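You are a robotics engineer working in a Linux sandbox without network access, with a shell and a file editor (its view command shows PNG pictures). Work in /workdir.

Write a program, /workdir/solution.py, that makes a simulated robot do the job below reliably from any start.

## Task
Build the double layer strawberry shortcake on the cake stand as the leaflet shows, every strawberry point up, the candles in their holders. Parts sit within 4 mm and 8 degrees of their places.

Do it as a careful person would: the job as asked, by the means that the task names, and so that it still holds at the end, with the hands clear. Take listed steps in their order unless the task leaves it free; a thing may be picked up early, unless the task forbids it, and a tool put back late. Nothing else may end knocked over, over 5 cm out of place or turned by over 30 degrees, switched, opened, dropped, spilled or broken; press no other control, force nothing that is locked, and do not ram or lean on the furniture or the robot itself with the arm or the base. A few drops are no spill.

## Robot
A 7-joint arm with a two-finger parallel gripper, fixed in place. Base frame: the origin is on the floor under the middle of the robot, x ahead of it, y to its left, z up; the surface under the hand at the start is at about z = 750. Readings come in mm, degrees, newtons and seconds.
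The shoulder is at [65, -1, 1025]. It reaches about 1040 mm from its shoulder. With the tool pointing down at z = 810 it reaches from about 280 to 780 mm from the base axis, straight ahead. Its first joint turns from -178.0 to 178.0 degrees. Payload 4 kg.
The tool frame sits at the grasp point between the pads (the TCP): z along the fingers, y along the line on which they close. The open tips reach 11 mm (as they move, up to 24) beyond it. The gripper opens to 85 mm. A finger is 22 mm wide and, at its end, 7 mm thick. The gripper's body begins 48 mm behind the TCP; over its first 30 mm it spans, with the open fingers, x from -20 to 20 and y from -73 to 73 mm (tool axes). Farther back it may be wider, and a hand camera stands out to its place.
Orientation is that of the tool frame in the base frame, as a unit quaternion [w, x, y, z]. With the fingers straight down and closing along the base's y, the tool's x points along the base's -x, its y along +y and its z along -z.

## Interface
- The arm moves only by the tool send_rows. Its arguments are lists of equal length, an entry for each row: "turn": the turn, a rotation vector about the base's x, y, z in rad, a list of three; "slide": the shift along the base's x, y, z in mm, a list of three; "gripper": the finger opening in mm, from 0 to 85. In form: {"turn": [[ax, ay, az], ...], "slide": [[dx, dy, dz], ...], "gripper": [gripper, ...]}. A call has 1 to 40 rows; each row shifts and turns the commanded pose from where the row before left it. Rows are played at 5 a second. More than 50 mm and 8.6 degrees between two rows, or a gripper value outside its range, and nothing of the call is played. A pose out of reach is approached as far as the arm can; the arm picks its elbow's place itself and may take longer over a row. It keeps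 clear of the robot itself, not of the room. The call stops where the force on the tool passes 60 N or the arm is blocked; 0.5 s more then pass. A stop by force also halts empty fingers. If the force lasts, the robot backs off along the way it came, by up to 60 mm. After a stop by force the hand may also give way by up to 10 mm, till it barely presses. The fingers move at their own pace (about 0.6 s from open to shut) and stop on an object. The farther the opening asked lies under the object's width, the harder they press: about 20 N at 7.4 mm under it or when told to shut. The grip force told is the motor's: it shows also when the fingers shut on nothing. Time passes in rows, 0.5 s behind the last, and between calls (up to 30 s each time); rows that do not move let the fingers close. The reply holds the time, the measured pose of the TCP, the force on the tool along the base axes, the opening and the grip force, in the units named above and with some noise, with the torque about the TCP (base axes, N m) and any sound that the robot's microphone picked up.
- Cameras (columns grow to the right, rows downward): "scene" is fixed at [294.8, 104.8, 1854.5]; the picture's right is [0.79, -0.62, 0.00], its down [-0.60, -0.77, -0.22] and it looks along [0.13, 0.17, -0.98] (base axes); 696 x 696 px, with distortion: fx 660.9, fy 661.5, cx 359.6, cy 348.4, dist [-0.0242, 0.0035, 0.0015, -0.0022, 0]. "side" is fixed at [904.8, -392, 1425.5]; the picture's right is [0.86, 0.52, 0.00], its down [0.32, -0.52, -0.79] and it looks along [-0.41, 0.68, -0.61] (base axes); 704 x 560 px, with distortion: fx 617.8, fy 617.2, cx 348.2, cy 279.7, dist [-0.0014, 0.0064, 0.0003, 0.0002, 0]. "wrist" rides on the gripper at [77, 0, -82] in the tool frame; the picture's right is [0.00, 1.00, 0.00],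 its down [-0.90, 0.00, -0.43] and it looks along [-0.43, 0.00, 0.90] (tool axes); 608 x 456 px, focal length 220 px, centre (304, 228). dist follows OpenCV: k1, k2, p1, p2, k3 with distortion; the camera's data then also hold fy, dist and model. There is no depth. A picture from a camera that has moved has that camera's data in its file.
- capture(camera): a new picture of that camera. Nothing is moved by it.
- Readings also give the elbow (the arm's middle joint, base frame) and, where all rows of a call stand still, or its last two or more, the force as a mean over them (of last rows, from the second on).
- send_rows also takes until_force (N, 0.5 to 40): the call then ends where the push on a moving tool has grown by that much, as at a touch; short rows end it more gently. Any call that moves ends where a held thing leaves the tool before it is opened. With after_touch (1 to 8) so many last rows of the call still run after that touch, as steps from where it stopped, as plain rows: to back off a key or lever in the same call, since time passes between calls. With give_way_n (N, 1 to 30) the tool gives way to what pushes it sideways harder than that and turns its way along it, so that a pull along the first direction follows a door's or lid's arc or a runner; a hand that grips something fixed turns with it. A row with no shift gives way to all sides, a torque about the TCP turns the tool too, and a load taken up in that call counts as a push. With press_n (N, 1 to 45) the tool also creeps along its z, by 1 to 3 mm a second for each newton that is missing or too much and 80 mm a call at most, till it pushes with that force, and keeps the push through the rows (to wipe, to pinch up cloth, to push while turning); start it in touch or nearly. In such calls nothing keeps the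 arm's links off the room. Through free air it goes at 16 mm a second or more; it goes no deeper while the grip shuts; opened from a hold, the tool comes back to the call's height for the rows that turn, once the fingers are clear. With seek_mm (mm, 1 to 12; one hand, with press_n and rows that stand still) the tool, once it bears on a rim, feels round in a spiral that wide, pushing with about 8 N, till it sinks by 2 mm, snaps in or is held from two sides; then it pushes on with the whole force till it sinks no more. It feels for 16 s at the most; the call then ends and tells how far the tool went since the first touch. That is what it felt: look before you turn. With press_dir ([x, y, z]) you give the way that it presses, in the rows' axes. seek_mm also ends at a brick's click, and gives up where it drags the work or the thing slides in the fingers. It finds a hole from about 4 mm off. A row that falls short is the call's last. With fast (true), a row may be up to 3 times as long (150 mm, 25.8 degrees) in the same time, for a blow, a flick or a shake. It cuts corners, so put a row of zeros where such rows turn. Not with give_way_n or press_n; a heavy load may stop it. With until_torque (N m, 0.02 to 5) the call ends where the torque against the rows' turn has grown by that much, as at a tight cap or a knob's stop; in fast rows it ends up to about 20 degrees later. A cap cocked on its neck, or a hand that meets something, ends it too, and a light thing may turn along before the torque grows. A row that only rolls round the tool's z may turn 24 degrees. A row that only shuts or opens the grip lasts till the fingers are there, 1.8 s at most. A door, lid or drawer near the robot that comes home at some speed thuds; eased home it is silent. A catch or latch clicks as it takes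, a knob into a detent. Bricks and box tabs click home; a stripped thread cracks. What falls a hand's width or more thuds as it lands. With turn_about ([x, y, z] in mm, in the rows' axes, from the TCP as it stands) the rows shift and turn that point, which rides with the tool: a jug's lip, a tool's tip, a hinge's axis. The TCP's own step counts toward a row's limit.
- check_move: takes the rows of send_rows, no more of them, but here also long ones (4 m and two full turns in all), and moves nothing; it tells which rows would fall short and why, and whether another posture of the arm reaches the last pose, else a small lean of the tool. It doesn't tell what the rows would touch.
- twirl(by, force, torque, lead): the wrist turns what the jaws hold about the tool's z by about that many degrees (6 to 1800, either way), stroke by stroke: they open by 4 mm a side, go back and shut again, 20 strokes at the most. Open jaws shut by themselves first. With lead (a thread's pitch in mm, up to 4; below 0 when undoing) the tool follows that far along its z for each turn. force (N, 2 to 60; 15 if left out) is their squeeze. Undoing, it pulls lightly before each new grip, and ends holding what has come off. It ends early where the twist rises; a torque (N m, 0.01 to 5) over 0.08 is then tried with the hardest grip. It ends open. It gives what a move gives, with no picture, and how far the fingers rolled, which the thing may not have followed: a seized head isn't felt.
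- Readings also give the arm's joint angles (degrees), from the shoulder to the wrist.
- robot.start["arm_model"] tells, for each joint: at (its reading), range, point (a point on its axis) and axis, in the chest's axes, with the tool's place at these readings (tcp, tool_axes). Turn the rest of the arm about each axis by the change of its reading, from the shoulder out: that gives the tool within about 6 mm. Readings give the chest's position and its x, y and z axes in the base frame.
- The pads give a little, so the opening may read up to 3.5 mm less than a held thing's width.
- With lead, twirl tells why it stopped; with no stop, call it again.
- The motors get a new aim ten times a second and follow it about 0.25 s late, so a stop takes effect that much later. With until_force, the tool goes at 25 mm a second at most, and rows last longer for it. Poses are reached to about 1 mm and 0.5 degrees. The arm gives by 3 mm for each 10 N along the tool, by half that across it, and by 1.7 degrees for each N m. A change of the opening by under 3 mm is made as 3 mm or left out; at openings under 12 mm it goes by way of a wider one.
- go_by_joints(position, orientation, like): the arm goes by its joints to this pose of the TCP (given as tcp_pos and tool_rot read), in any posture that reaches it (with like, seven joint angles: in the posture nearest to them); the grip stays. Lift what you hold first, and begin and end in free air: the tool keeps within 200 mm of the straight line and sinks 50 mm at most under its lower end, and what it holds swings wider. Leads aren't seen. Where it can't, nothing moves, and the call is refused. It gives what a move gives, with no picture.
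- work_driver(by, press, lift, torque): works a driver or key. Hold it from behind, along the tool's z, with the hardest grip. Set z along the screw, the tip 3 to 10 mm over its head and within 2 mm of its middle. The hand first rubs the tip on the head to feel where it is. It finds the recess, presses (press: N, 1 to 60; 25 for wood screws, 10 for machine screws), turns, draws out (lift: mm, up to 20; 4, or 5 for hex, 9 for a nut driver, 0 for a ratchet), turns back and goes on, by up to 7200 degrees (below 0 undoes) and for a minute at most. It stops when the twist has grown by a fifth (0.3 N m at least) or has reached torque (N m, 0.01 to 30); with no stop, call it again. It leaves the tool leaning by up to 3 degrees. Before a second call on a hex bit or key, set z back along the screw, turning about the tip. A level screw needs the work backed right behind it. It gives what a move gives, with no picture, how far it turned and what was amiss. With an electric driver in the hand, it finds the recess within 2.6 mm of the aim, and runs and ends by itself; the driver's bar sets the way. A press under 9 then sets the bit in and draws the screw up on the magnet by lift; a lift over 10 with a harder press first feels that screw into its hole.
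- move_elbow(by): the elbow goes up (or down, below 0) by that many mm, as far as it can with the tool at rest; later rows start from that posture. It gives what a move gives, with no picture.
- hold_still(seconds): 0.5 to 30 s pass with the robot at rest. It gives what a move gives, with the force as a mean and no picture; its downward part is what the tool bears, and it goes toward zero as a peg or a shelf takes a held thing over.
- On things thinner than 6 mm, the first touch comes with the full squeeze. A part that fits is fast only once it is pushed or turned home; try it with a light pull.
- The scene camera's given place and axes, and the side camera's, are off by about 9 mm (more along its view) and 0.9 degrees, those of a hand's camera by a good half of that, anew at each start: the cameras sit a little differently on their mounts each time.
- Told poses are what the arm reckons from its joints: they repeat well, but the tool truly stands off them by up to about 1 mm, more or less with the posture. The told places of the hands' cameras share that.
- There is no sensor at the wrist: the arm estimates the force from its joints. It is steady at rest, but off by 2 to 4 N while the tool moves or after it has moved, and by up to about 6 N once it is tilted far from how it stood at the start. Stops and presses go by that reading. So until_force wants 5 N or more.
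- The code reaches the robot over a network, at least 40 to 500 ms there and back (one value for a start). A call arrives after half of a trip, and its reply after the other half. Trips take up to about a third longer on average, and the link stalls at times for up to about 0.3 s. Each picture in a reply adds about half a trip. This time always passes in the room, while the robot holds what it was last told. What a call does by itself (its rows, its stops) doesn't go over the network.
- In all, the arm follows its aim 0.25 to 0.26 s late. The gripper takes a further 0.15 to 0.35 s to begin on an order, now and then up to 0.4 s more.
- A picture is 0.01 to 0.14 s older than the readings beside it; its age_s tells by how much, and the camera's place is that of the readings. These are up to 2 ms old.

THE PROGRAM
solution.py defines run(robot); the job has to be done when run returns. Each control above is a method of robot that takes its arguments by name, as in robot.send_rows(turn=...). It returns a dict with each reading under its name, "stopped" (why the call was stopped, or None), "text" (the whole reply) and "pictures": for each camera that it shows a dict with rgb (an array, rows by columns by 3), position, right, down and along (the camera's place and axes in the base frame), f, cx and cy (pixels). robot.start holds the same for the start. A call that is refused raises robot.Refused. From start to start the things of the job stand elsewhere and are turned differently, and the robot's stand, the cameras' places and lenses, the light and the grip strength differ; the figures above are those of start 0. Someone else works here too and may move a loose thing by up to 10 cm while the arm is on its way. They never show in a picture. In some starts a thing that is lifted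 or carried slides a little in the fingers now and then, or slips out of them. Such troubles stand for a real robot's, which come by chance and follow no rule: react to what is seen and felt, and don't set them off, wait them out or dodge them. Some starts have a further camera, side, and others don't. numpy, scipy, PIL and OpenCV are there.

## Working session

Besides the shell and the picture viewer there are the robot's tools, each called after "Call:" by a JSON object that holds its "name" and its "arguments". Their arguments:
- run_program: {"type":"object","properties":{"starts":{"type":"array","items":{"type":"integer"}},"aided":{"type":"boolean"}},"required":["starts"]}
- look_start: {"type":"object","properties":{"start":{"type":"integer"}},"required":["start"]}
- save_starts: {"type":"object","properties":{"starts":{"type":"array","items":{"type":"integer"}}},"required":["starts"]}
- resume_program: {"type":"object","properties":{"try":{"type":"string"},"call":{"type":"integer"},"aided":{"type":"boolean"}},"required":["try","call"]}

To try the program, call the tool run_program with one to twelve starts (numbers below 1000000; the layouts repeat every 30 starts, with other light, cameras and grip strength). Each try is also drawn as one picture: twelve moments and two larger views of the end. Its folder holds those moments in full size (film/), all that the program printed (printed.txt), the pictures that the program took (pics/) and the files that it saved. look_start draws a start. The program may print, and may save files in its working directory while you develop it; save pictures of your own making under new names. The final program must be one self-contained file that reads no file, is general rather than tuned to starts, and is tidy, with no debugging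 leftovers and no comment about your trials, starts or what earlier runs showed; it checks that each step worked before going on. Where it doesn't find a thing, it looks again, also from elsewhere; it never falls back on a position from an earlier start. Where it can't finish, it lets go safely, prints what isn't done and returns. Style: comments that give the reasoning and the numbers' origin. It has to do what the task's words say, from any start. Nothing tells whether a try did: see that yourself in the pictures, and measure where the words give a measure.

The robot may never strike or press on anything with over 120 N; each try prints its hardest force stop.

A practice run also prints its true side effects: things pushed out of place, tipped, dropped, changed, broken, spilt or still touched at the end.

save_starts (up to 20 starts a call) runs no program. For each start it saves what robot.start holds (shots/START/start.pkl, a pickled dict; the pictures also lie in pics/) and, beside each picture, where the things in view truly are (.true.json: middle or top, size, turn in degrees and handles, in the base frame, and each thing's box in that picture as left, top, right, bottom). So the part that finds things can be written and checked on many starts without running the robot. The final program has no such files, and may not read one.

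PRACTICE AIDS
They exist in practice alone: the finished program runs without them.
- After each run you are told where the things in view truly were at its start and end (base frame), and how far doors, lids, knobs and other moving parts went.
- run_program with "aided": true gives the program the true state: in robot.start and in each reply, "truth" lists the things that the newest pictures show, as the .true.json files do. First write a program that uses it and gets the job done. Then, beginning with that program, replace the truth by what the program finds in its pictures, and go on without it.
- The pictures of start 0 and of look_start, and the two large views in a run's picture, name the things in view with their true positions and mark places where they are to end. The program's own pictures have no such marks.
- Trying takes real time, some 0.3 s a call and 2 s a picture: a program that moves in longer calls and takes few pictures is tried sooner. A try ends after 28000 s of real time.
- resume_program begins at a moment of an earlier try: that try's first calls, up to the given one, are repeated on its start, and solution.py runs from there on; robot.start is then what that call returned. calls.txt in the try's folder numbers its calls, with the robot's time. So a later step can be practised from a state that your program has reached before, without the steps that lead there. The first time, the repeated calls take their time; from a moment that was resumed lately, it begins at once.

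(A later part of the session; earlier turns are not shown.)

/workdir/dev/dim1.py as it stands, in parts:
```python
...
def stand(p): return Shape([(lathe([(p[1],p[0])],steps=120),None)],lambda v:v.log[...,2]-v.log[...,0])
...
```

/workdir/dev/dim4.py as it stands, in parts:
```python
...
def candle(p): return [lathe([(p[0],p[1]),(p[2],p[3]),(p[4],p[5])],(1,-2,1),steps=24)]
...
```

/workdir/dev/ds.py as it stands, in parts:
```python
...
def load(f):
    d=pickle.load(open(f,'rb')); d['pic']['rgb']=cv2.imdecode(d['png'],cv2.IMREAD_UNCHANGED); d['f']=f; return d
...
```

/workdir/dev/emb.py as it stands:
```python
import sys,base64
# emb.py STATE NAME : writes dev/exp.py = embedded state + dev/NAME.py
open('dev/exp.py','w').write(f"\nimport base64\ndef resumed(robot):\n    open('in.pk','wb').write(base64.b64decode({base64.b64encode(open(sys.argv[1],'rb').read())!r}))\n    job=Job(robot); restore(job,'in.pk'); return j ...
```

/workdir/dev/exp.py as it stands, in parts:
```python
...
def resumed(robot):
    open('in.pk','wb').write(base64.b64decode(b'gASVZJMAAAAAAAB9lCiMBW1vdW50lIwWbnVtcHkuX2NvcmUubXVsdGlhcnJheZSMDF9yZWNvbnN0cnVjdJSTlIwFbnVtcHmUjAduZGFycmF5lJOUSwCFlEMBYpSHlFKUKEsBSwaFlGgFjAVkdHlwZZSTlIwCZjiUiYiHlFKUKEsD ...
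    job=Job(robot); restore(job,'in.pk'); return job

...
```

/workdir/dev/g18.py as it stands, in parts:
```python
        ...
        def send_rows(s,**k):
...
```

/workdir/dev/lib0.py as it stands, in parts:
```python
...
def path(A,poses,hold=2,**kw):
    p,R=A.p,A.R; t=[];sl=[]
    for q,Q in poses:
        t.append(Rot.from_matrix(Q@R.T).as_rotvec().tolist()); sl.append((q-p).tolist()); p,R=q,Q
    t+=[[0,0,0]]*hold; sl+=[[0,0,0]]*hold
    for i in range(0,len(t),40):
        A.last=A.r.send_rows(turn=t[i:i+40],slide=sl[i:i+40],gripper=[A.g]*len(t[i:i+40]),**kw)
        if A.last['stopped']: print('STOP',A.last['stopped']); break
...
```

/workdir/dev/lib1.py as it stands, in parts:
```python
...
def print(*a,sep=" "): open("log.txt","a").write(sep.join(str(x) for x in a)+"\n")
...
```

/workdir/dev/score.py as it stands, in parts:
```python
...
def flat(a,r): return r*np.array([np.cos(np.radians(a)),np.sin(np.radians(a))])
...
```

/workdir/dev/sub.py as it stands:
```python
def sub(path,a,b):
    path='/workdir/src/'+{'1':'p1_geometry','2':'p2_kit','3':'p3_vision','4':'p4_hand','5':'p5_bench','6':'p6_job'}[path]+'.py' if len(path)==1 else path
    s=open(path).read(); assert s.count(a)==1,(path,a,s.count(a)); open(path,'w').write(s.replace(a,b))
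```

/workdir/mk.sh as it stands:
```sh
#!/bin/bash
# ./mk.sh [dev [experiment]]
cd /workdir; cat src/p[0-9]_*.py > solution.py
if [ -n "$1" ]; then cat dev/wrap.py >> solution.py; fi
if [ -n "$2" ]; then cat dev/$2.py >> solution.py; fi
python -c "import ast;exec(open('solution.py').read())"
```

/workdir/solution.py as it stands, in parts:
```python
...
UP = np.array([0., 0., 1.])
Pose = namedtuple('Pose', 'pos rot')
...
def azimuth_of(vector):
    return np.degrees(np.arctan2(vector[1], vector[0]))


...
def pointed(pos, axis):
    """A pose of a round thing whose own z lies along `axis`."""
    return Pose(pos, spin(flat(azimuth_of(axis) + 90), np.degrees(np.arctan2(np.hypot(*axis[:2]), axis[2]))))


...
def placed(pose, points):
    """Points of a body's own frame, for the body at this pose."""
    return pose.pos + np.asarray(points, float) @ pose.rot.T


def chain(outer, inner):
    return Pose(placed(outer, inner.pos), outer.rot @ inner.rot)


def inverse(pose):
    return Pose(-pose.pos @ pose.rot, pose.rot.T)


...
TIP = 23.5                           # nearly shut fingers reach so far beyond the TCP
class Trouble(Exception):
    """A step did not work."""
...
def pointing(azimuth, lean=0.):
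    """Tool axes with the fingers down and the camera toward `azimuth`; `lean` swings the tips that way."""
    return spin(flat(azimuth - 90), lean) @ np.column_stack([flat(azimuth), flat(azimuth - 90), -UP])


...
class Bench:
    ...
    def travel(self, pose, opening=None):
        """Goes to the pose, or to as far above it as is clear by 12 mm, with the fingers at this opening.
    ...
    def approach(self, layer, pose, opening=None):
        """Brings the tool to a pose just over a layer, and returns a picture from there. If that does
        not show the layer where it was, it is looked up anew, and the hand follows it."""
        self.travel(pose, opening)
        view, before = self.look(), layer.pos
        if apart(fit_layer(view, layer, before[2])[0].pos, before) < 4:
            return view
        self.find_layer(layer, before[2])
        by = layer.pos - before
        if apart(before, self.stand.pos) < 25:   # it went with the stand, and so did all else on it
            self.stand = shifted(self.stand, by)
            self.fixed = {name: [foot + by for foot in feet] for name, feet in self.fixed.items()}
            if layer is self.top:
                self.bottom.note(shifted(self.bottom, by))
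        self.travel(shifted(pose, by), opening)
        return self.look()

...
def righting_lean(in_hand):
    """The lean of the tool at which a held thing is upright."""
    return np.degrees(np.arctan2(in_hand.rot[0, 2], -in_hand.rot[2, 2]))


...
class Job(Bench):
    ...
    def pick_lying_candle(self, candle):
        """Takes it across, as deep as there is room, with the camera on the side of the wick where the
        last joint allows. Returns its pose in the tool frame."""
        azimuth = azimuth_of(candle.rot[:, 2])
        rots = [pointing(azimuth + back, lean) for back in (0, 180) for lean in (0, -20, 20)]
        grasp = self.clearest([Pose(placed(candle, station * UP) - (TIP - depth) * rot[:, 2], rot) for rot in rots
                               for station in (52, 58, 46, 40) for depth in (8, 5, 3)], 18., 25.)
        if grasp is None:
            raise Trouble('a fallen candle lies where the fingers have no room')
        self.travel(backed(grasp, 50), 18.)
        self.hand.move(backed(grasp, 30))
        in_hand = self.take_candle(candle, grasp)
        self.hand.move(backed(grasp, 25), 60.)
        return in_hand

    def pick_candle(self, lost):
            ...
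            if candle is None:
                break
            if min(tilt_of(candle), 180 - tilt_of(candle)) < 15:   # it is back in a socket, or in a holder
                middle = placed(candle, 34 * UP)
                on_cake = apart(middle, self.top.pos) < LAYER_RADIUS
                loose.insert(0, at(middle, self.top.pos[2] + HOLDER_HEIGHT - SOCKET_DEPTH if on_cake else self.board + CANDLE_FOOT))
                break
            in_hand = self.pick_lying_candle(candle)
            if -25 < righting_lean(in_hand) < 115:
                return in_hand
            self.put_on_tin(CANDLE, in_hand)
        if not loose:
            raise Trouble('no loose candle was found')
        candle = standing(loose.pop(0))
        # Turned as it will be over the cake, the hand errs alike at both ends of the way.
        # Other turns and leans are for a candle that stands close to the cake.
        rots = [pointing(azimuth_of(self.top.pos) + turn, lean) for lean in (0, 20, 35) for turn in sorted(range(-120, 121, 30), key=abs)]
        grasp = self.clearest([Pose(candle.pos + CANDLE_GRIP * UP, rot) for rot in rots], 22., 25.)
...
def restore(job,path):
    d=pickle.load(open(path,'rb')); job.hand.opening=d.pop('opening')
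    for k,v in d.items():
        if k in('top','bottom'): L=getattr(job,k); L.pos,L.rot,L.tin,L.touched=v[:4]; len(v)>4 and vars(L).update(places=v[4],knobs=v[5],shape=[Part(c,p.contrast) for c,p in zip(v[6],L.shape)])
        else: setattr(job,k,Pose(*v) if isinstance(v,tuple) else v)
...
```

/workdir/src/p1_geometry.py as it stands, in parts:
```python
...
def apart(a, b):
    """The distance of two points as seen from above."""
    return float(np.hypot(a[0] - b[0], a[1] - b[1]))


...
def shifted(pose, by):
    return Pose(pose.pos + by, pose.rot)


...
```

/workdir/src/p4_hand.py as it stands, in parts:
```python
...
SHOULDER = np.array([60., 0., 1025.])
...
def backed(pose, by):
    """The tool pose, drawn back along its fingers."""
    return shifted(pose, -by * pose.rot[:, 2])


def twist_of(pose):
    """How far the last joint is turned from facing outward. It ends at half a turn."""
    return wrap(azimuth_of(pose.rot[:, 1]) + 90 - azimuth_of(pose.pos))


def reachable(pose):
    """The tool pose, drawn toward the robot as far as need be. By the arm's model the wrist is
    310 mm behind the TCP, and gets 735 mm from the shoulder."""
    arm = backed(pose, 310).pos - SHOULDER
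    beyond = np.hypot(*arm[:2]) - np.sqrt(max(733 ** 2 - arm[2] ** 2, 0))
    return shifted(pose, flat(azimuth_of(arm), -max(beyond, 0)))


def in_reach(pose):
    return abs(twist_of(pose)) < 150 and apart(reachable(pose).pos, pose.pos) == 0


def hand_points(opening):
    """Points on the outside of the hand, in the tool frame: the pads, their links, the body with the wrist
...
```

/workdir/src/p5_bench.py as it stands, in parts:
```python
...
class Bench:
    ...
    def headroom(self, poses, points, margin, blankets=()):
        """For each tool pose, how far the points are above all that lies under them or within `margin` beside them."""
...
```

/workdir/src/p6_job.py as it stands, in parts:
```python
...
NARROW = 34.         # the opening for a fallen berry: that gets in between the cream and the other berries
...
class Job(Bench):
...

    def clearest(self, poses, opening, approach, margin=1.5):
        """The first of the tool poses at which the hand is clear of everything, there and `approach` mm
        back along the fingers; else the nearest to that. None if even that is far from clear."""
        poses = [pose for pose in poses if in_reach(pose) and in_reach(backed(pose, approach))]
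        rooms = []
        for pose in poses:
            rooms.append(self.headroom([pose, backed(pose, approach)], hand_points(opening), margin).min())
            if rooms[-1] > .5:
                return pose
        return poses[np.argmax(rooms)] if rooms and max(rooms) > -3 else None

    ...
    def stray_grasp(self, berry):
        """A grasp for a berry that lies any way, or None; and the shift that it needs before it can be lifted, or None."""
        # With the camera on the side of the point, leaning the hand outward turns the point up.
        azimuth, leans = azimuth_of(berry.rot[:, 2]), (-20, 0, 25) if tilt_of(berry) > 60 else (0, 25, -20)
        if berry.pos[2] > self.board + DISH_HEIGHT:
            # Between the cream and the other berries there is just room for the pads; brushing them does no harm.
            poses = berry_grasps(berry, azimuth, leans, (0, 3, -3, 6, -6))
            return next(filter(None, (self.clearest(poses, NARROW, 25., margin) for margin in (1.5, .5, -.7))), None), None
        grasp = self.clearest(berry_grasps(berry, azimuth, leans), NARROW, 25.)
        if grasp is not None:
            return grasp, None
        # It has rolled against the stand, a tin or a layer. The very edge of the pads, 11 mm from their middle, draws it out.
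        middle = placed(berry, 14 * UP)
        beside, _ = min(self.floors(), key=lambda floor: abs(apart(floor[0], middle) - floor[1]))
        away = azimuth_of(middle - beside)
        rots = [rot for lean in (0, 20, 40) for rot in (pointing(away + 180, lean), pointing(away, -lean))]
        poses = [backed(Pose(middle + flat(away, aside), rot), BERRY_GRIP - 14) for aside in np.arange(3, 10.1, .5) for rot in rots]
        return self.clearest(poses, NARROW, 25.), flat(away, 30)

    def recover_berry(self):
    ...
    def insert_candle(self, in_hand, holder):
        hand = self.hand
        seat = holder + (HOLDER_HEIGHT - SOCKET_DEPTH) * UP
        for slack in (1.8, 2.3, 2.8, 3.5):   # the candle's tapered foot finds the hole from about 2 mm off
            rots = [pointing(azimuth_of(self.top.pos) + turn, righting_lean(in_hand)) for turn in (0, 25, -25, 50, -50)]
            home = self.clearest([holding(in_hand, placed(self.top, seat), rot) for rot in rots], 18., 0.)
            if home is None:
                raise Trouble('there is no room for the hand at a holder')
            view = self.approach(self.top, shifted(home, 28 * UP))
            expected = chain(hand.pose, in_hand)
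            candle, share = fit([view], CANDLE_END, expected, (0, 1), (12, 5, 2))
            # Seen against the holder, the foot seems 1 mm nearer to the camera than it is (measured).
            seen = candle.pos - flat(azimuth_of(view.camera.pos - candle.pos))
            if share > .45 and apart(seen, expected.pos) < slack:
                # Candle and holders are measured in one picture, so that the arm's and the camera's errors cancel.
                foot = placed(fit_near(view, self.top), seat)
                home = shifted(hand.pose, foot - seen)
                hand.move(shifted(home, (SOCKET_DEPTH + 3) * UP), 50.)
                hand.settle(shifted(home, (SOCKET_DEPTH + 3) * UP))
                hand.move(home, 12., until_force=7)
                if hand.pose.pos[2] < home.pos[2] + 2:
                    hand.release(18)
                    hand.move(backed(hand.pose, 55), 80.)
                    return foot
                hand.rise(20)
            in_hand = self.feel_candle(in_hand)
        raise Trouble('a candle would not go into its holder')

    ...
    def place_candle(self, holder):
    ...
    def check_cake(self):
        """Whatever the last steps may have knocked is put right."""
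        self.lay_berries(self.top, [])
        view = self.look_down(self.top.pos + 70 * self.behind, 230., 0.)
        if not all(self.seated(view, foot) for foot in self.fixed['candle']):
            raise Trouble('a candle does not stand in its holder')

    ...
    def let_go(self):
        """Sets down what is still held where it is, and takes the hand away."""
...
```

```bash
cd /workdir; grep -n "FAKE\|RAISE\|STOP" runs/081_start212/log.txt | head -20; sed -n '/^#38 /,/^#67 /p' runs/081_start212/log.txt | grep -v "  grip\|fit fit_stray" | cut -c1-220
```

```text
4:  STOP feel_height stopped in row 28: the force on the tool changed by as much  [533.3, 380.9, 809.6] 0.0 28.1
183:FAKE slip place_berry 8 at [579.7 310.3 901.3] stand [530.9 379.2 761.9]
185:  RAISE place_berry Dropped('what was held slipped out of the fingers')
213:  RAISE put_on_tin Dropped('what was held slipped out of the fingers')
265:FAKE slip place_berry 11 at [515.1 337.9 920.9] stand [525.4 381.2 761.9]
267:  RAISE place_berry Dropped('what was held slipped out of the fingers')
526:FAKE slip insert_candle 3 at [365.1 282.  865.1] stand [525.4 381.2 761.9]
527:  RAISE insert_candle Dropped('what was held slipped out of the fingers')
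#38 c193 t406 pick_berry [515.6, 127.9, 853.2] w40.4/0.0 F [0.5, 0.3, -1.1]
    fit pick_berry BERRY [516.1 128.4 761.9] moved [-0.  -0.1  0. ] yaw 0.0 tilt 0.0 share 0.93 | vs truth [-0.9 -0.6 -0.1] tilt 0
FAKE slip place_berry 8 at [579.7 310.3 901.3] stand [530.9 379.2 761.9]
#39 c208 t431 place_berry [585.2, 326.2, 901.1] w26.8/0.0 F [1.8, -0.8, -0.7]
  RAISE place_berry Dropped('what was held slipped out of the fingers')
> recover_berry c208 t431
#40 c209 t431 find_stray [585.2, 326.2, 901.1] w26.8/0.0 F [1.8, -0.8, -0.7]
> inspect c209 t431
#41 c211 t435 inspect [534.2, 315.4, 893.0] w60.0/0.0 F [-0.2, -0.6, -0.5]
#42 c213 t438 inspect [656.7, 242.6, 878.7] w60.0/0.1 F [1.1, 2.0, -0.4]
#43 c215 t442 inspect [610.9, 109.9, 846.4] w60.0/0.1 F [-0.6, -1.6, -1.0]
#44 c217 t446 inspect [536.5, 170.7, 847.0] w60.0/0.0 F [1.8, 0.0, 0.0]
#45 c219 t450 inspect [660.5, 241.3, 877.8] w60.0/0.1 F [-0.8, 0.0, -0.1]
#46 c221 t453 inspect [753.8, 132.7, 878.4] w60.0/0.0 F [0.9, -1.6, 0.3]
  = inspect [658.2 235.3 780.3] yaw -15.6 axis [ 26.2  91.2 -31.5] [([662.0, 249.0, 775.0], -14.0, 101)]
#47 c237 t487 recover_berry [599.9, 214.2, 884.1] w84.8/0.2 F [0.6, -1.0, -1.2]
#48 c238 t487 find_stray [599.9, 214.2, 884.1] w84.8/0.2 F [0.6, -1.0, -1.2]
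> inspect c238 t487
#49 c240 t492 inspect [508.0, 330.0, 894.2] w60.0/0.1 F [1.0, -0.3, 0.6]
#50 c242 t495 inspect [633.2, 262.7, 892.6] w60.0/0.0 F [0.2, -0.9, -1.8]
#51 c244 t498 inspect [592.6, 126.7, 846.2] w60.0/0.1 F [0.5, 0.6, 0.0]
  = inspect [635.  249.6 780.8] yaw -13.3 axis [ 23.1  89.8 -37.4] [([640.0, 264.0, 774.0], -17.0, 115)]
> put_on_tin c253 t519
#52 c256 t533 put_on_tin [337.6, 581.7, 835.8] w30.8/0.0 F [-2.3, -3.4, -1.7]
  RAISE put_on_tin Dropped('what was held slipped out of the fingers')
#53 c258 t542 recover_berry [578.1, 227.8, 893.7] w85.2/0.0 F [0.9, 0.6, 0.5]
#54 c259 t542 find_stray [578.1, 227.8, 893.7] w85.2/0.0 F [0.9, 0.6, 0.5]
#55 c261 t547 find_stray [407.5, 269.9, 1013.2] w85.2/0.1 F [1.1, -0.5, -1.8]
> inspect c261 t547
#56 c263 t552 inspect [283.2, 553.9, 846.7] w60.4/0.1 F [1.8, -0.6, -0.2]
#57 c265 t556 inspect [425.1, 559.6, 846.9] w60.4/0.0 F [0.8, 1.1, -0.2]
#58 c267 t559 inspect [457.5, 421.3, 892.6] w60.4/0.1 F [1.6, -0.5, 0.2]
  = inspect [420.9 572.6 781.9] yaw 31.2 axis [ 53.  -72.1 -44.7] [([430.0, 562.0, 774.0], -20.0, 115)]
> put_on_tin c291 t600
#59 c298 t625 put_on_tin [314.1, 542.9, 901.2] w85.2/0.1 F [1.7, -0.5, -0.9]
#60 c299 t625 find_stray [314.1, 542.9, 901.2] w85.2/0.1 F [1.7, -0.5, -0.9]
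> inspect c299 t625
#61 c301 t629 inspect [198.5, 564.1, 874.3] w60.0/0.0 F [1.4, 0.5, -0.6]
#62 c303 t633 inspect [338.4, 585.8, 873.7] w60.0/0.2 F [1.8, 0.3, -1.3]
#63 c305 t636 inspect [389.1, 453.8, 875.5] w60.0/0.0 F [1.1, -0.8, -0.1]
  = inspect [341.3 590.  790.6] yaw 0.0 axis [-0.7  4.1 99.9] [([342.0, 591.0, 805.0], -135.0, 0)]
> place_berry c305 t636
#64 c307 t640 pick_berry [340.8, 591.0, 881.3] w40.0/0.1 F [2.4, -0.1, -1.3]
    fit pick_berry BERRY [341.1 590.5 790.6] moved [-0.1 -0.   0. ] yaw 0.0 tilt 0.0 share 0.67 | vs truth [-0.9 -0.5  0.6] tilt 0
#65 c322 t666 place_berry [585.7, 325.7, 900.6] w28.1/1.2 F [0.5, 0.7, -1.2]
    fit approach BOTTOM [523.7 381.4 824.1] moved [-1.3 -0.9  0. ] yaw -3.0 tilt 0.0 share 0.42 | vs truth [-2.3 -0.6 -1.4] tilt 0 yaw -48.0
    lead 5.6 off 7.6
#66 c324 t670 find_layer [481.0, 343.1, 934.8] w28.1/1.3 F [1.5, 1.1, -0.7]
    fit find_layer BOTTOM [525.5 381.3 824.1] moved [ 0.5 -1.   0. ] yaw -3.1 tilt 0.0 share 0.62 | vs truth [-0.5 -0.7 -1.4] tilt 0 yaw -48.0
    lead 12.7 off 5.8
FAKE slip place_berry 11 at [515.1 337.9 920.9] stand [525.4 381.2 761.9]
#67 c326 t673 place_berry [579.3, 327.9, 900.1] w27.6/0.1 F [1.3, -1.1, -1.0]
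```

```bash
cd /workdir; rm -rf src_old9; cp -r src src_old9; cat > /tmp/e1.py <<'EOF'
exec(open('dev/sub.py').read())
sub('6','''    def clearest(self, poses, opening, approach, margin=1.5):
        """The first of the tool poses at which the hand is clear of everything, there and `approach` mm
        back along the fingers; else the nearest to that. None if even that is far from clear."""
        poses = [pose for pose in poses if in_reach(pose) and in_reach(backed(pose, approach))]
        rooms = []
        for pose in poses:
            rooms.append(self.headroom([pose, backed(pose, approach)], hand_points(opening), margin).min())
''','''    def clearest(self, poses, opening, approach, margin=1.5, way_out=0.):
        """The first of the tool poses at which the hand is clear of everything, there, `approach` mm back along
        the fingers and shifted by `way_out`; else the nearest to that. None if even that is far from clear."""
        poses = [pose for pose in poses if in_reach(pose) and in_reach(backed(pose, approach))]
        rooms = []
        for pose in poses:
            stations = [backed(shifted(pose, by), back) for by in (0., way_out) for back in (0., approach)]
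            rooms.append(self.headroom(stations, hand_points(opening), margin).min())
''')
sub('6','''        return self.clearest(poses, NARROW, 25.), flat(away, 30)
''','''        for way_out in (flat(away, 30), flat(away, 15), flat(away, 7)):
            grasp = self.clearest(poses, NARROW, 25., way_out=way_out)
            if grasp is not None:
                break
        return grasp, way_out
''')
EOF
python /tmp/e1.py; sed -n '/^#146 /,$p' runs/081_start216/log.txt | head -5; for s in 216 218 222; do echo == $s; awk '/FAKE slip insert/{f=1} f' runs/081_start$s/log.txt | grep -v "  grip\|fit fit_stray" | cut -c1-200; cat runs/081_start$s/printed.txt | head -5; done
```

```text
== 216
FAKE slip insert_candle 2 at [550.1 335.3 986.9] stand [546.1 363.9 761.9]
  RAISE insert_candle Dropped('what was held slipped out of the fingers')
#89 c432 t791 find_stray [553.5, 337.9, 982.5] w0.0/29.9 F [-1.4, 0.6, 0.9]
> inspect c432 t791
#90 c434 t794 inspect [430.2, 411.3, 970.4] w60.1/0.2 F [2.4, 0.7, -1.0]
#91 c436 t797 inspect [565.4, 368.3, 1007.5] w60.1/0.0 F [-0.6, 2.3, -0.9]
#92 c438 t800 inspect [550.1, 226.9, 971.3] w60.1/0.0 F [0.3, 3.6, -1.4]
  = inspect [541.4 345.  900.8] yaw -47.2 axis [73.2 68.1 -0.3] []
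> pick_lying_candle c438 t800
  RAISE pick_lying_candle Trouble('a fallen candle lies where the fingers have no room')
  RAISE place_candle Trouble('a fallen candle lies where the fingers have no room')
Stopped, as a fallen candle lies where the fingers have no room. Not done: the candles, the last check
== 218
FAKE slip insert_candle 3 at [418.5 315.3 974.8] stand [535.5 375.7 762. ]
  RAISE insert_candle Dropped('what was held slipped out of the fingers')
#87 c426 t874 find_stray [509.6, 382.1, 982.0] w0.0/30.7 F [2.7, -0.9, -0.3]
#88 c428 t878 find_stray [412.0, 268.3, 1014.2] w85.2/0.1 F [2.6, -0.2, 0.4]
#89 c430 t882 find_stray [280.3, 456.0, 1013.9] w85.2/0.2 F [1.2, 0.3, 0.7]
> inspect c430 t882
#90 c432 t886 inspect [328.8, 346.2, 861.9] w60.4/0.1 F [1.1, -0.2, 2.0]
#91 c434 t889 inspect [464.8, 304.8, 961.0] w60.4/0.0 F [0.6, 0.2, 0.1]
#92 c436 t893 inspect [450.0, 162.8, 861.8] w60.4/0.2 F [1.3, 1.4, -0.2]
#93 c438 t897 inspect [363.6, 206.3, 861.7] w60.4/0.1 F [2.4, 1.1, 0.7]
#94 c440 t901 inspect [468.4, 302.4, 962.1] w60.4/0.1 F [0.2, -1.3, 1.2]
#95 c442 t904 inspect [584.1, 218.1, 909.9] w60.4/0.0 F [-0.2, 0.3, 1.9]
#96 c444 t910 find_stray [609.0, 138.3, 1013.3] w85.2/0.0 F [1.8, -0.8, -1.1]
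#97 c446 t916 find_stray [450.6, 524.5, 1013.6] w85.2/0.0 F [3.6, -0.5, 0.7]
#98 c448 t921 find_stray [676.2, 303.8, 1014.0] w85.2/0.0 F [1.4, -1.1, -1.6]
#99 c450 t926 find_stray [332.4, 192.5, 1013.7] w85.2/0.1 F [2.1, 0.2, 0.5]
> inspect c450 t926
#100 c452 t931 inspect [316.0, 379.4, 861.8] w60.4/0.0 F [2.2, -1.3, -0.4]
#101 c454 t934 inspect [454.1, 344.9, 959.9] w60.4/0.0 F [1.0, -1.1, 2.1]
#102 c456 t938 inspect [449.1, 204.1, 871.5] w60.4/0.0 F [2.2, -0.8, 2.5]
  = inspect [447.  333.6 787.1] yaw -0.0 axis [  1.6  -2.  100. ] []
  RAISE place_candle Trouble('a candle stands where the fingers have no room')
Stopped, as a candle stands where the fingers have no room. Not done: the candles, the last check
== 222
FAKE slip insert_candle 3 at [451.7 320.4 991.6] stand [546.5 365.1 761.6]
  RAISE insert_candle Dropped('what was held slipped out of the fingers')
#91 c485 t906 find_stray [521.7, 372.7, 982.4] w0.0/30.5 F [-1.3, -0.9, 1.0]
> inspect c485 t906
#92 c487 t910 inspect [374.0, 358.2, 970.8] w59.8/0.0 F [-1.4, -0.4, -1.8]
#93 c489 t913 inspect [508.8, 311.0, 969.7] w59.8/0.1 F [-0.8, 0.2, -1.0]
#94 c491 t916 inspect [489.8, 171.5, 970.1] w59.8/0.0 F [-1.3, 0.3, -1.0]
  = inspect [490.6 287.5 900.5] yaw -39.4 axis [63.4 77.3 -0. ] []
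> pick_lying_candle c491 t916
> insert_candle c499 t930
#95 c501 t939 insert_candle [504.2, 360.3, 998.5] w8.0/38.1 F [-1.7, 0.8, -1.1]
    fit approach TOP [570.1 381.1 894.4] moved [2.  0.8 0. ] yaw -36.6 tilt 0.0 share 0.23 | vs truth [23.1 17.1 -0.6] tilt 0 yaw -44.0
    lead 4.1 off 27.9
#96 c503 t946 find_layer [496.0, 330.9, 1005.6] w8.0/37.7 F [-1.0, -1.1, -0.7]
    fit find_layer TOP [547.  363.6 894.4] moved [-0.1 -1.7  0. ] yaw -44.2 tilt 0.0 share 0.58 | vs truth [ 0.  -0.4 -0.6] tilt 0 yaw -44.0
    lead 9.7 off 1.7
#97 c505 t953 insert_candle [504.2, 359.3, 998.7] w8.0/37.8 F [-1.1, 0.3, -0.6]
    fit insert_candle CANDLE_END [521.2 370.1 941. ] moved [ 0.2 -0.3  0. ] yaw -17.2 tilt 0.3 share 0.79 
    fit fit_near TOP [548.2 363.9 894.4] moved [1.2 0.3 0. ] yaw -44.2 tilt 0.0 share 0.44 | vs truth [ 1.2 -0.1 -0.6] tilt 0 yaw -44.0
  RAISE insert_candle Trouble('a place is out of reach')
  RAISE place_candle Trouble('a place is out of reach')
Stopped, as a place is out of reach. Not done: the candles, the last check
```

```bash
cd /workdir; sed -n '495,512p' runs/081_start222/calls.txt | cut -c1-400; python - <<'EOF'
import pickle
for n in ('095_insert_candle','097_insert_candle'):
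    d=pickle.load(open(f'runs/081_start222/{n}.pkl','rb')); print({k:v for k,v in d['state'].items()})
EOF
```

```text
495 924.1 s send_rows
496 925.4 s send_rows
497 926.6 s send_rows
498 928.7 s send_rows
499 930.5 s send_rows
500 938.6 s send_rows
501 938.8 s capture
502 946.0 s send_rows
503 946.2 s capture
504 953.2 s send_rows
505 953.5 s capture
506 955.6 s send_rows
507 956.9 s send_rows
508 960.2 s send_rows
509 961.8 s send_rows
510 963.8 s send_rows
511 965.3 s send_rows
{'stopped': None, 'text': "time: 938.6\ntcp_pos: [504.2, 360.3, 998.5]\ntool_rot: [-0.205, 0.676, 0.206, 0.677]\nforce: [-1.7, 0.8, -1.1]\nmean force: [-1.63, 0.79, -1.11]\ntorque: [0.03, -0.01, -0.46]\nwidth: 8.0\ngrip_force: 38.1\njoint angles: [53.3, 47.6, 11.4, 141.0, -11.7, -96.1, -9.6]\nelbow: [250.0, 247.0, 1307.9]\njoints allow a turn about the tool's z of: [300.0, -310.0]\nchest position: [-0.1, 0.0, 1024.8]\nchest axes: [[1.0, 0.0, 0.0], [0.0, 1.0, 0.0], [0.0, 0.0, 1.0]]", 'time': 938.6, 'tcp_pos': [504.2, 360.3, 998.5], 'tool_rot': [-0.205, 0.676, 0.206, 0.677], 'force': [-1.7, 0.8, -1.1], 'mean force': [-1.63, 0.79, -1.11], 'torque': [0.03, -0.01, -0.46], 'width': 8.0, 'grip_force': 38.1, 'joint angles': [53.3, 47.6, 11.4, 141.0, -11.7, -96.1, -9.6], 'elbow': [250.0, 247.0, 1307.9], "joints allow a turn about the tool's z of": [300.0, -310.0], 'chest position': [-0.1, 0.0, 1024.8], 'chest axes': [[1.0, 0.0, 0.0], [0.0, 1.0, 0.0], [0.0, 0.0, 1.0]]}
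{'stopped': None, 'text': "time: 953.2\ntcp_pos: [504.2, 359.3, 998.7]\ntool_rot: [-0.203, 0.677, 0.203, 0.677]\nforce: [-1.1, 0.3, -0.6]\nmean force: [-1.02, 0.42, -0.54]\ntorque: [-0.11, 0.05, -0.34]\nwidth: 8.0\ngrip_force: 37.8\njoint angles: [55.5, 48.1, 13.9, 141.2, -12.5, -96.1, -11.9]\nelbow: [243.0, 255.0, 1305.2]\njoints allow a turn about the tool's z of: [300.0, -310.0]\nchest position: [-0.1, 0.0, 1024.8]\nchest axes: [[1.0, 0.0, 0.0], [0.0, 1.0, 0.0], [0.0, 0.0, 1.0]]", 'time': 953.2, 'tcp_pos': [504.2, 359.3, 998.7], 'tool_rot': [-0.203, 0.677, 0.203, 0.677], 'force': [-1.1, 0.3, -0.6], 'mean force': [-1.02, 0.42, -0.54], 'torque': [-0.11, 0.05, -0.34], 'width': 8.0, 'grip_force': 37.8, 'joint angles': [55.5, 48.1, 13.9, 141.2, -12.5, -96.1, -11.9], 'elbow': [243.0, 255.0, 1305.2], "joints allow a turn about the tool's z of": [300.0, -310.0], 'chest position': [-0.1, 0.0, 1024.8], 'chest axes': [[1.0, 0.0, 0.0], [0.0, 1.0, 0.0], [0.0, 0.0, 1.0]]}
```

```bash
cd /workdir; python - <<'EOF'
import pickle
d=pickle.load(open('shots/0/start.pkl','rb')) if __import__('os').path.exists('shots/0/start.pkl') else None
print(d['arm_model'] if d else None)
EOF
cat > dev/g19.py <<'EOF'

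def experiment(robot):
    job=Job(robot); hand=job.hand; hand.opening=0.
    r=robot.r.check_move(turn=[[0,0,0]]*6,slide=[[0,0,-10]]*6,gripper=[0]*6); print(r['text'])
    for k in range(3):
        r=robot.send_rows(turn=[[0,0,0]]*4,slide=[[0,0,-3]]*4,gripper=[0]*4); print(r['text'])
EOF
./mk.sh dev g19
```

```text
{'at': [77.74, 19.52, -4.38, 82.93, 1.49, 77.61, 97.75], 'range': [[-175.0, 175.0], [-126.0, 126.0], [-175.0, 175.0], [2.0, 145.0], [-175.0, 175.0], [-117.0, 117.0], [-175.0, 175.0]], 'point': [[60.0, 0.0, -128.4], [65.3, -1.1, 0.0], [86.4, 66.2, 198.3], [95.0, 135.8, 396.8], [116.4, 338.3, 352.2], [130.3, 440.9, 329.5], [130.1, 440.9, 162.0]], 'axis': [[0.0, 0.0, 1.0], [-0.9772, 0.2124, 0.0], [-0.071, -0.3264, -0.9426], [-0.9896, 0.1414, 0.0255], [-0.1328, -0.9677, 0.2145], [-0.9907, 0.1359, 0.0001], [0.0001, -0.0002, 1.0]], 'slides': [False, False, False, False, False, False, False], 'tcp': [130.1, 441.0, 20.0], 'tool_axes': [[-1.0, 0.0011, 0.0001], [0.001, 1.0, 0.0002], [-0.0001, 0.0002, -1.0]]}
```

Call:
{"name": "resume_program", "arguments": {"try": "081_start222", "call": 505, "aided": true}}

```text
start 222: the program ran to its end; ended at 958 s after 4 calls; force stops 0; side effects: cake candle1 is still touched; picture: runs/082_start222/film.png
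truly, at the start (base frame, mm): cake stand middle [547.0, 365.0, 777.0], turned -45.0 degrees; bottom sponge layer middle [363.0, 584.0, 825.0], turned -35.0 degrees; top sponge layer middle [767.0, 181.0, 816.0], turned -35.0 degrees; hulled strawberry middle [298.0, 349.0, 777.0], turned -45.0 degrees; hulled strawberry middle [319.0, 421.0, 777.0], turned 2.0 degrees; hulled strawberry middle [244.0, 397.0, 777.0], turned 49.0 degrees; hulled strawberry middle [268.0, 471.0, 777.0], turned 96.0 degrees; hulled strawberry middle [197.0, 451.0, 777.0], turned 143.0 degrees; hulled strawberry middle [212.0, 518.0, 777.0], turned -170.0 degrees; hulled strawberry middle [148.0, 504.0, 777.0], turned -123.0 degrees; hulled strawberry middle [530.0, 114.0, 777.0], turned -76.0 degrees; hulled strawberry middle [600.0, 133.0, 777.0], turned -29.0 degrees; hulled strawberry middle [585.0, 67.0, 777.0], turned 18.0 degrees; hulled strawberry middle [650.0, 81.0, 777.0], turned 65.0 degrees; hulled strawberry middle [633.0, 14.0, 777.0], turned 112.0 degrees; hulled strawberry middle [705.0, 34.0, 777.0], turned 159.0 degrees
truly, at the end (base frame, mm): cake stand middle [547.0, 365.0, 777.0], turned -45.0 degrees; bottom sponge layer middle [548.0, 365.0, 821.0], turned -45.0 degrees; top sponge layer middle [548.0, 364.0, 883.0], turned -44.0 degrees; hulled strawberry middle [548.0, 289.0, 840.0], turned -67.0 degrees; hulled strawberry middle [494.0, 311.0, 840.0], turned -18.0 degrees; hulled strawberry middle [471.0, 366.0, 840.0], turned 28.0 degrees; hulled strawberry middle [493.0, 419.0, 840.0], turned 76.0 degrees; hulled strawberry middle [548.0, 441.0, 840.0], turned 116.0 degrees; hulled strawberry middle [600.0, 419.0, 840.0], turned 20.0 degrees; hulled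 strawberry middle [623.0, 365.0, 840.0], turned -167.0 degrees; hulled strawberry middle [601.0, 311.0, 840.0], turned -61.0 degrees; hulled strawberry middle [496.0, 414.0, 911.0], turned -1.0 degrees; hulled strawberry middle [617.0, 383.0, 911.0], turned 43.0 degrees; hulled strawberry middle [530.0, 294.0, 911.0], turned 89.0 degrees; hulled strawberry middle [566.0, 434.0, 911.0], turned 153.0 degrees; hulled strawberry middle [478.0, 345.0, 911.0], turned -168.0 degrees
every row is in reach
time: 955.2
tcp_pos: [504.0, 359.0, 986.6]
tool_rot: [-0.204, 0.677, 0.204, 0.677]
force: [-1.2, 0.5, -0.3]
torque: [-0.09, -0.04, -0.3]
width: 8.0
grip_force: 38.5
joint angles: [55.2, 50.5, 13.5, 141.0, -13.0, -98.2, -12.6]
elbow: [250.0, 264.1, 1291.1]
joints allow a turn about the tool's z of: [300.0, -310.0]
chest position: [-0.1, 0.0, 1024.8]
chest axes: [[1.0, 0.0, 0.0], [0.0, 1.0, 0.0], [0.0, 0.0, 1.0]]
time: 956.7
tcp_pos: [503.8, 359.3, 974.7]
tool_rot: [-0.204, 0.677, 0.204, 0.677]
force: [-0.4, 0.7, -0.3]
torque: [-0.06, -0.02, -0.29]
width: 8.0
grip_force: 37.7
joint angles: [55.0, 53.0, 13.1, 140.6, -13.7, -100.3, -13.2]
elbow: [258.0, 272.9, 1277.0]
joints allow a turn about the tool's z of: [300.0, -300.0]
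chest position: [-0.1, 0.0, 1024.8]
chest axes: [[1.0, 0.0, 0.0], [0.0, 1.0, 0.0], [0.0, 0.0, 1.0]]
time: 958.3
tcp_pos: [504.2, 359.2, 962.3]
tool_rot: [-0.203, 0.677, 0.203, 0.677]
force: [-1.1, -0.2, -0.3]
torque: [-0.04, -0.01, -0.22]
width: 8.0
grip_force: 38.4
joint angles: [54.8, 55.5, 12.7, 140.1, -14.2, -102.0, -13.8]
elbow: [265.0, 280.8, 1262.1]
joints allow a turn about the tool's z of: [290.0, -300.0]
chest position: [-0.1, 0.0, 1024.8]
chest axes: [[1.0, 0.0, 0.0], [0.0, 1.0, 0.0], [0.0, 0.0, 1.0]]
```

```bash
cd /workdir; cat > dev/g19.py <<'EOF'

def experiment(robot):
    job=Job(robot); hand=job.hand; hand.opening=0.
    print(robot.start['text'])
EOF
./mk.sh dev g19; tail -5 runs/081_start222/log.txt; tail -8 runs/081_start222/calls.txt
```

```text
    fit insert_candle CANDLE_END [521.2 370.1 941. ] moved [ 0.2 -0.3  0. ] yaw -17.2 tilt 0.3 share 0.79 
    fit fit_near TOP [548.2 363.9 894.4] moved [1.2 0.3 0. ] yaw -44.2 tilt 0.0 share 0.44 | vs truth [ 1.2 -0.1 -0.6] tilt 0 yaw -44.0
  grip insert_candle 18.0 -> 18.5/0.0 Fz -1.5
  RAISE insert_candle Trouble('a place is out of reach')
  RAISE place_candle Trouble('a place is out of reach')
504 953.2 s send_rows
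505 953.5 s capture
506 955.6 s send_rows
507 956.9 s send_rows
508 960.2 s send_rows
509 961.8 s send_rows
510 963.8 s send_rows
511 965.3 s send_rows
```

Call:
{"name": "resume_program", "arguments": {"try": "081_start222", "call": 508, "aided": true}}

```text
start 222: the program ran to its end; ended at 960 s after 0 calls; force stops 0; side effects: cake candle1 is still touched; picture: runs/083_start222/film.png
truly, at the start (base frame, mm): cake stand middle [547.0, 365.0, 777.0], turned -45.0 degrees; bottom sponge layer middle [363.0, 584.0, 825.0], turned -35.0 degrees; top sponge layer middle [767.0, 181.0, 816.0], turned -35.0 degrees; hulled strawberry middle [298.0, 349.0, 777.0], turned -45.0 degrees; hulled strawberry middle [319.0, 421.0, 777.0], turned 2.0 degrees; hulled strawberry middle [244.0, 397.0, 777.0], turned 49.0 degrees; hulled strawberry middle [268.0, 471.0, 777.0], turned 96.0 degrees; hulled strawberry middle [197.0, 451.0, 777.0], turned 143.0 degrees; hulled strawberry middle [212.0, 518.0, 777.0], turned -170.0 degrees; hulled strawberry middle [148.0, 504.0, 777.0], turned -123.0 degrees; hulled strawberry middle [530.0, 114.0, 777.0], turned -76.0 degrees; hulled strawberry middle [600.0, 133.0, 777.0], turned -29.0 degrees; hulled strawberry middle [585.0, 67.0, 777.0], turned 18.0 degrees; hulled strawberry middle [650.0, 81.0, 777.0], turned 65.0 degrees; hulled strawberry middle [633.0, 14.0, 777.0], turned 112.0 degrees; hulled strawberry middle [705.0, 34.0, 777.0], turned 159.0 degrees
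truly, at the end (base frame, mm): cake stand middle [547.0, 365.0, 777.0], turned -45.0 degrees; bottom sponge layer middle [548.0, 365.0, 821.0], turned -45.0 degrees; top sponge layer middle [548.0, 364.0, 883.0], turned -44.0 degrees; hulled strawberry middle [548.0, 289.0, 840.0], turned -67.0 degrees; hulled strawberry middle [494.0, 311.0, 840.0], turned -18.0 degrees; hulled strawberry middle [623.0, 365.0, 840.0], turned -167.0 degrees; hulled strawberry middle [601.0, 311.0, 840.0], turned -61.0 degrees; hulled strawberry middle [496.0, 414.0, 911.0], turned -1.0 degrees; hulled strawberry middle [617.0, 383.0, 911.0], turned 43.0 degrees; hulled strawberry middle [530.0, 294.0, 911.0], turned 89.0 degrees; hulled strawberry middle [566.0, 434.0, 911.0], turned 153.0 degrees; hulled strawberry middle [478.0, 345.0, 911.0], turned -168.0 degrees; hulled strawberry middle [599.0, 314.0, 911.0], turned -121.0 degrees; birthday candle middle [522.0, 370.0, 932.0], turned -140.0 degrees; birthday candle middle [554.0, 338.0, 932.0], turned -45.0 degrees; birthday candle middle [567.0, 383.0, 932.0], turned -15.0 degrees
time: 960.2
tcp_pos: [504.0, 358.6, 953.2]
tool_rot: [-0.204, 0.677, 0.204, 0.678]
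force: [-3.0, 0.3, 2.0]
mean force: [-1.5, 1.27, 0.73]
torque: [-0.01, -0.06, -0.45]
width: 8.0
grip_force: 37.2
joint angles: [54.6, 57.5, 12.4, 139.7, -14.6, -103.8, -14.3]
elbow: [271.2, 286.9, 1250.1]
joints allow a turn about the tool's z of: [290.0, -300.0]
chest position: [-0.1, 0.0, 1024.8]
chest axes: [[1.0, 0.0, 0.0], [0.0, 1.0, 0.0], [0.0, 0.0, 1.0]]
```

```bash
cd /workdir; cat > /tmp/e2.py <<'EOF'
exec(open('dev/sub.py').read())
sub('4','''def in_reach(pose):
    return abs(twist_of(pose)) < 150 and apart(reachable(pose).pos, pose.pos) == 0
''','''def in_reach(pose):
    """The fully bent elbow leaves the wrist 243 mm from the shoulder."""
    near = np.linalg.norm(backed(pose, 310).pos - SHOULDER) < 255
    return not near and abs(twist_of(pose)) < 150 and apart(reachable(pose).pos, pose.pos) == 0
''')
sub('6','''for rot in rots], 18., 0.)
''','''for rot in rots], 18., 55.)
''')
EOF
python /tmp/e2.py; ./mk.sh dev; ls runs/081_start216/state*candle* runs/081_start218/state*candle*; python - <<'EOF'
import pickle,cv2,numpy as np
ims=[]
for p in ('runs/081_start216/090_inspect.pkl','runs/081_start216/091_inspect.pkl','runs/081_start218/100_inspect.pkl','runs/081_start218/101_inspect.pkl'):
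    d=pickle.load(open(p,'rb')); ims.append(cv2.imdecode(d['png'],1)[...,::-1])
cv2.imwrite('view/a.png',np.vstack([np.hstack(ims[:2]),np.hstack(ims[2:])]))
EOF
```

```text
runs/081_start216/state_404_place_candle.pk
runs/081_start216/state_422_place_candle.pk
runs/081_start218/state_383_place_candle.pk
runs/081_start218/state_401_place_candle.pk
runs/081_start218/state_416_place_candle.pk
```

View /workdir/view/a.png

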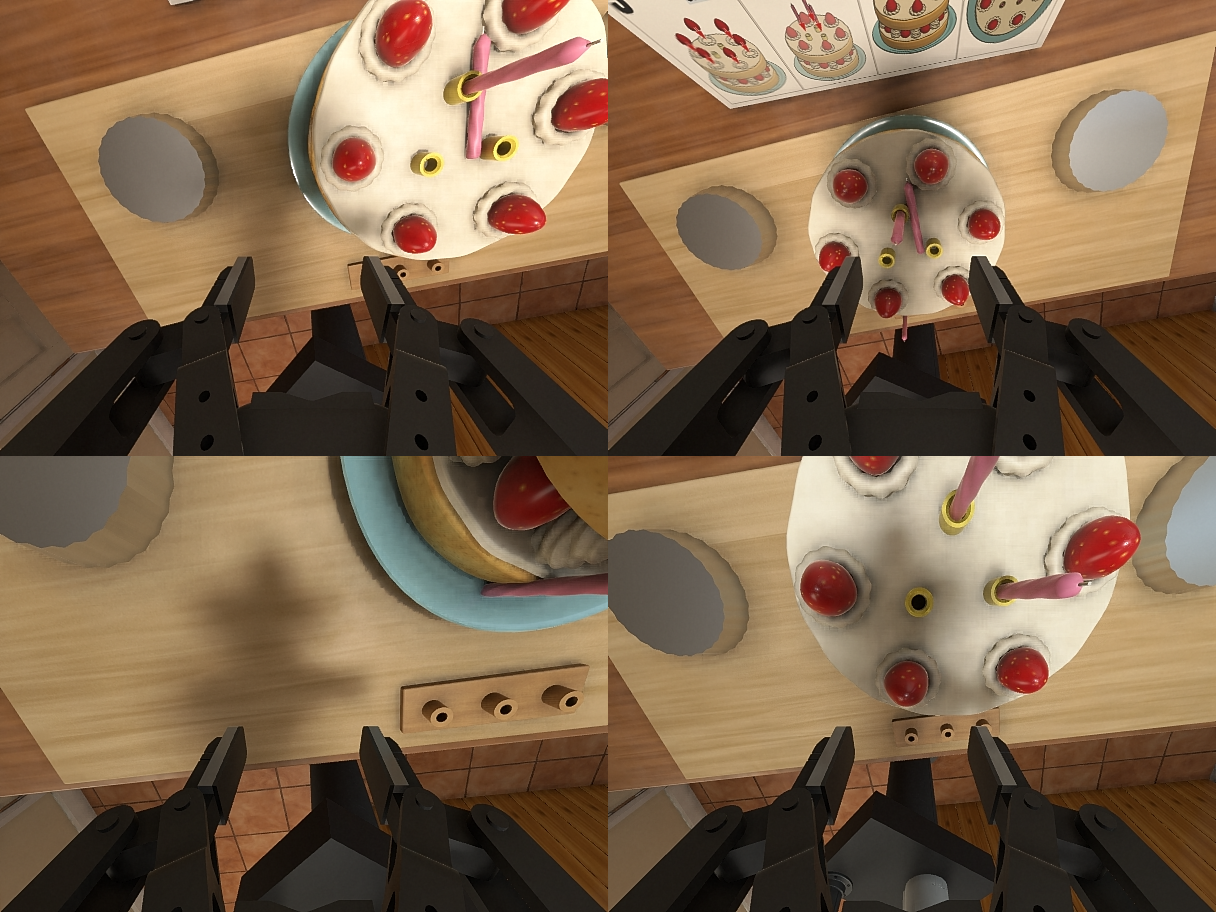

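```bash
cd /workdir; cat > /tmp/e3.py <<'EOF'
exec(open('dev/sub.py').read())
sub('5','''        if apart(before, self.stand.pos) < 25:   # it went with the stand, and so did all else on it
''','''        if apart(before, self.stand.pos) < 25 and np.linalg.norm(by) > 3:   # it went with the stand, and so did all else on it
''')
sub('6','''        rots = [pointing(azimuth + back, lean) for back in (0, 180) for lean in (0, -20, 20)]
        grasp = self.clearest([Pose(placed(candle, station * UP) - (TIP - depth) * rot[:, 2], rot) for rot in rots
                               for station in (52, 58, 46, 40) for depth in (8, 5, 3)], 18., 25.)
        if grasp is None:
            raise Trouble('a fallen candle lies where the fingers have no room')
        self.travel(backed(grasp, 50), 18.)
''','''        rots = [pointing(azimuth + back, lean) for back in (0, 180) for lean in (0, -20, 20, -35, 35)]
        # Between holders it may have to be taken anywhere along its length, by fingers that barely open.
        for stations, opening, margin in (((52, 58, 46, 40), 18., 1.5), (range(64, 3, -3), 13., .5)):
            grasp = self.clearest([Pose(placed(candle, station * UP) - (TIP - depth) * rot[:, 2], rot) for rot in rots
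                                   for station in stations for depth in (8, 5, 3, 0)], opening, 25., margin)
            if grasp is not None:
                break
        else:
            raise Trouble('a fallen candle lies where the fingers have no room')
        self.travel(backed(grasp, 50), opening)
''')
sub('6','''            if -25 < righting_lean(in_hand) < 115:
''','''            if -25 < righting_lean(in_hand) < 115 and (in_hand.pos @ in_hand.rot)[2] < -35:   # its foot is free, and can point down
''')
EOF
python /tmp/e3.py; ./mk.sh dev; cat > dev/cand.py <<'EOF'
import sys,time; sys.path.insert(0,'.')
exec(open('solution.py').read())
class R: start={}
job=Job(R()); restore(job,'runs/081_start216/state_422_place_candle.pk'); job.loose['candle'].pop(0)
def search(candle):
    azimuth=azimuth_of(candle.rot[:,2])
    rots = [pointing(azimuth + back, lean) for back in (0, 180) for lean in (0, -20, 20, -35, 35)]
    for k,(stations, opening, margin) in enumerate((((52, 58, 46, 40), 18., 1.5), (range(64, 3, -3), 13., .5))):
        grasp = job.clearest([Pose(placed(candle, station * UP) - (TIP - depth) * rot[:, 2], rot) for rot in rots
                               for station in stations for depth in (8, 5, 3, 0)], opening, 25., margin)
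        if grasp is not None:
            ih=chain(inverse(grasp),candle)
            return k,ih.pos,righting_lean(ih),(ih.pos@ih.rot)[2],job.headroom([grasp],hand_points(opening),margin)
t=time.time(); print(search(pointed(np.array([541.4,345,900.8]),np.array([.732,.681,-.003]))),time.time()-t)
print(job.top.pos)
EOF
python dev/cand.py
```

```text
(1, array([-23.5,   0. ,  14.9]), np.float64(110.1719225002867), np.float64(-16.896301032976147), array([-1.1])) 0.8939945697784424
[546.5 364.1 894.7]
```

```bash
cd /workdir; cat > dev/g20.py <<'EOF'

def experiment(robot):
    job=resumed(robot); job.loose['candle'].pop(0); job.hand.opening=0.
    holders=sorted(job.top.knobs, key=lambda holder: -apart(placed(job.top, holder), np.zeros(2)))[len(job.fixed['candle']):]
    pc=job.pick_candle; first=[True]
    def pick(lost):
        lost=lost or first[0]; first[0]=False
        return pc(lost)
    job.pick_candle=pick
    try:
        for holder in holders: job.place_candle(holder)
        job.check_cake(); print('built')
    except Trouble as e: print(e)
    job.let_go()
EOF
python dev/emb.py runs/081_start216/state_422_place_candle.pk g20 && ./mk.sh dev exp
```

```text
(no output)
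```

Call:
{"name": "resume_program", "arguments": {"try": "081_start216", "call": 432, "aided": true}}

```text
start 216: the program crashed; ended at 791 s after 0 calls; force stops 0; side effects: none; picture: runs/084_start216/film.png
truly, at the start (base frame, mm): cake stand middle [547.0, 365.0, 777.0], turned -45.0 degrees; bottom sponge layer middle [363.0, 584.0, 825.0], turned -35.0 degrees; top sponge layer middle [767.0, 181.0, 816.0], turned -35.0 degrees; hulled strawberry middle [298.0, 349.0, 777.0], turned -45.0 degrees; hulled strawberry middle [319.0, 421.0, 777.0], turned 2.0 degrees; hulled strawberry middle [244.0, 397.0, 777.0], turned 49.0 degrees; hulled strawberry middle [268.0, 471.0, 777.0], turned 96.0 degrees; hulled strawberry middle [197.0, 451.0, 777.0], turned 143.0 degrees; hulled strawberry middle [212.0, 518.0, 777.0], turned -170.0 degrees; hulled strawberry middle [148.0, 504.0, 777.0], turned -123.0 degrees; hulled strawberry middle [530.0, 114.0, 777.0], turned -76.0 degrees; hulled strawberry middle [600.0, 133.0, 777.0], turned -29.0 degrees; hulled strawberry middle [585.0, 67.0, 777.0], turned 18.0 degrees; hulled strawberry middle [650.0, 81.0, 777.0], turned 65.0 degrees; hulled strawberry middle [633.0, 14.0, 777.0], turned 112.0 degrees; hulled strawberry middle [705.0, 34.0, 777.0], turned 159.0 degrees
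truly, at the end (base frame, mm): cake stand middle [547.0, 365.0, 777.0], turned -45.0 degrees; bottom sponge layer middle [547.0, 365.0, 821.0], turned -45.0 degrees; top sponge layer middle [547.0, 365.0, 883.0], turned -45.0 degrees; hulled strawberry middle [547.0, 289.0, 840.0], turned -67.0 degrees; hulled strawberry middle [493.0, 311.0, 840.0], turned -18.0 degrees; hulled strawberry middle [471.0, 366.0, 840.0], turned 29.0 degrees; hulled strawberry middle [493.0, 419.0, 840.0], turned 77.0 degrees; hulled strawberry middle [547.0, 442.0, 840.0], turned 115.0 degrees; hulled strawberry middle [599.0, 419.0, 840.0], turned 172.0 degrees; hulled strawberry middle [622.0, 366.0, 840.0], turned -165.0 degrees; hulled strawberry middle [600.0, 311.0, 840.0], turned -61.0 degrees; hulled strawberry middle [496.0, 416.0, 911.0], turned -1.0 degrees; hulled strawberry middle [616.0, 384.0, 911.0], turned 43.0 degrees; hulled strawberry middle [528.0, 295.0, 911.0], turned 89.0 degrees; hulled strawberry middle [565.0, 434.0, 911.0], turned 149.0 degrees; hulled strawberry middle [478.0, 346.0, 911.0], turned 30.0 degrees
Traceback (most recent call last):
  File "solution.py", line 1626, in run
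    try: (globals().get('experiment') or _run)(PROXY)
         ~~~~~~~~~~~~~~~~~~~~~~~~~~~~~~~~~~~~~^^^^^^^
  File "solution.py", line 1643, in experiment
    for holder in holders: job.place_candle(holder)
                           ~~~~~~~~~~~~~~~~^^^^^^^^
  File "solution.py", line 1605, in wrapped
    if name in SAVE: pickle.dump({k:(tuple(v) if isinstance(v,Pose) else [v.pos,v.rot,v.tin,v.touched,v.places,v.knobs,[p.cloud for p in v.shape]] if isinstance(v,Layer) else v) for k,v in vars(self).items() if k not in('robot','hand')}|{'opening':self.hand.opening},open(f'state_{PROXY.calls:03d}_{name}.pk','wb'))
                     ~~~~~~~~~~~^^^^^^^^^^^^^^^^^^^^^^^^^^^^^^^^^^^^^^^^^^^^^^^^^^^^^^^^^^^^^^^^^^^^^^^^^^^^^^^^^^^^^^^^^^^^^^^^^^^^^^^^^^^^^^^^^^^^^^^^^^^^^^^^^^^^^^^^^^^^^^^^^^^^^^^^^^^^^^^^^^^^^^^^^^^^^^^^^^^^^^^^^^^^^^^^^^^^^^^^^^^^^^^^^^^^^^^^^^^^^^^^^^^^^^^^^^^^^^^^^^^^^^^^^^^^^^^^^^^^^^^^^^^^^^^^^^^^^^^^^^^
AttributeError: Can't get local object 'experiment.<locals>.pick'
```

```bash
cd /workdir; sed -i 's/pc=job.pick_candle; first/pc=Job.pick_candle; first/; s/def pick(lost):/def pick(self,lost):/; s/return pc(lost)/return pc(self,lost)/; s/job.pick_candle=pick/Job.pick_candle=pick/' dev/g20.py; python dev/emb.py runs/081_start216/state_422_place_candle.pk g20 && ./mk.sh dev exp
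```

```text
(no output)
```

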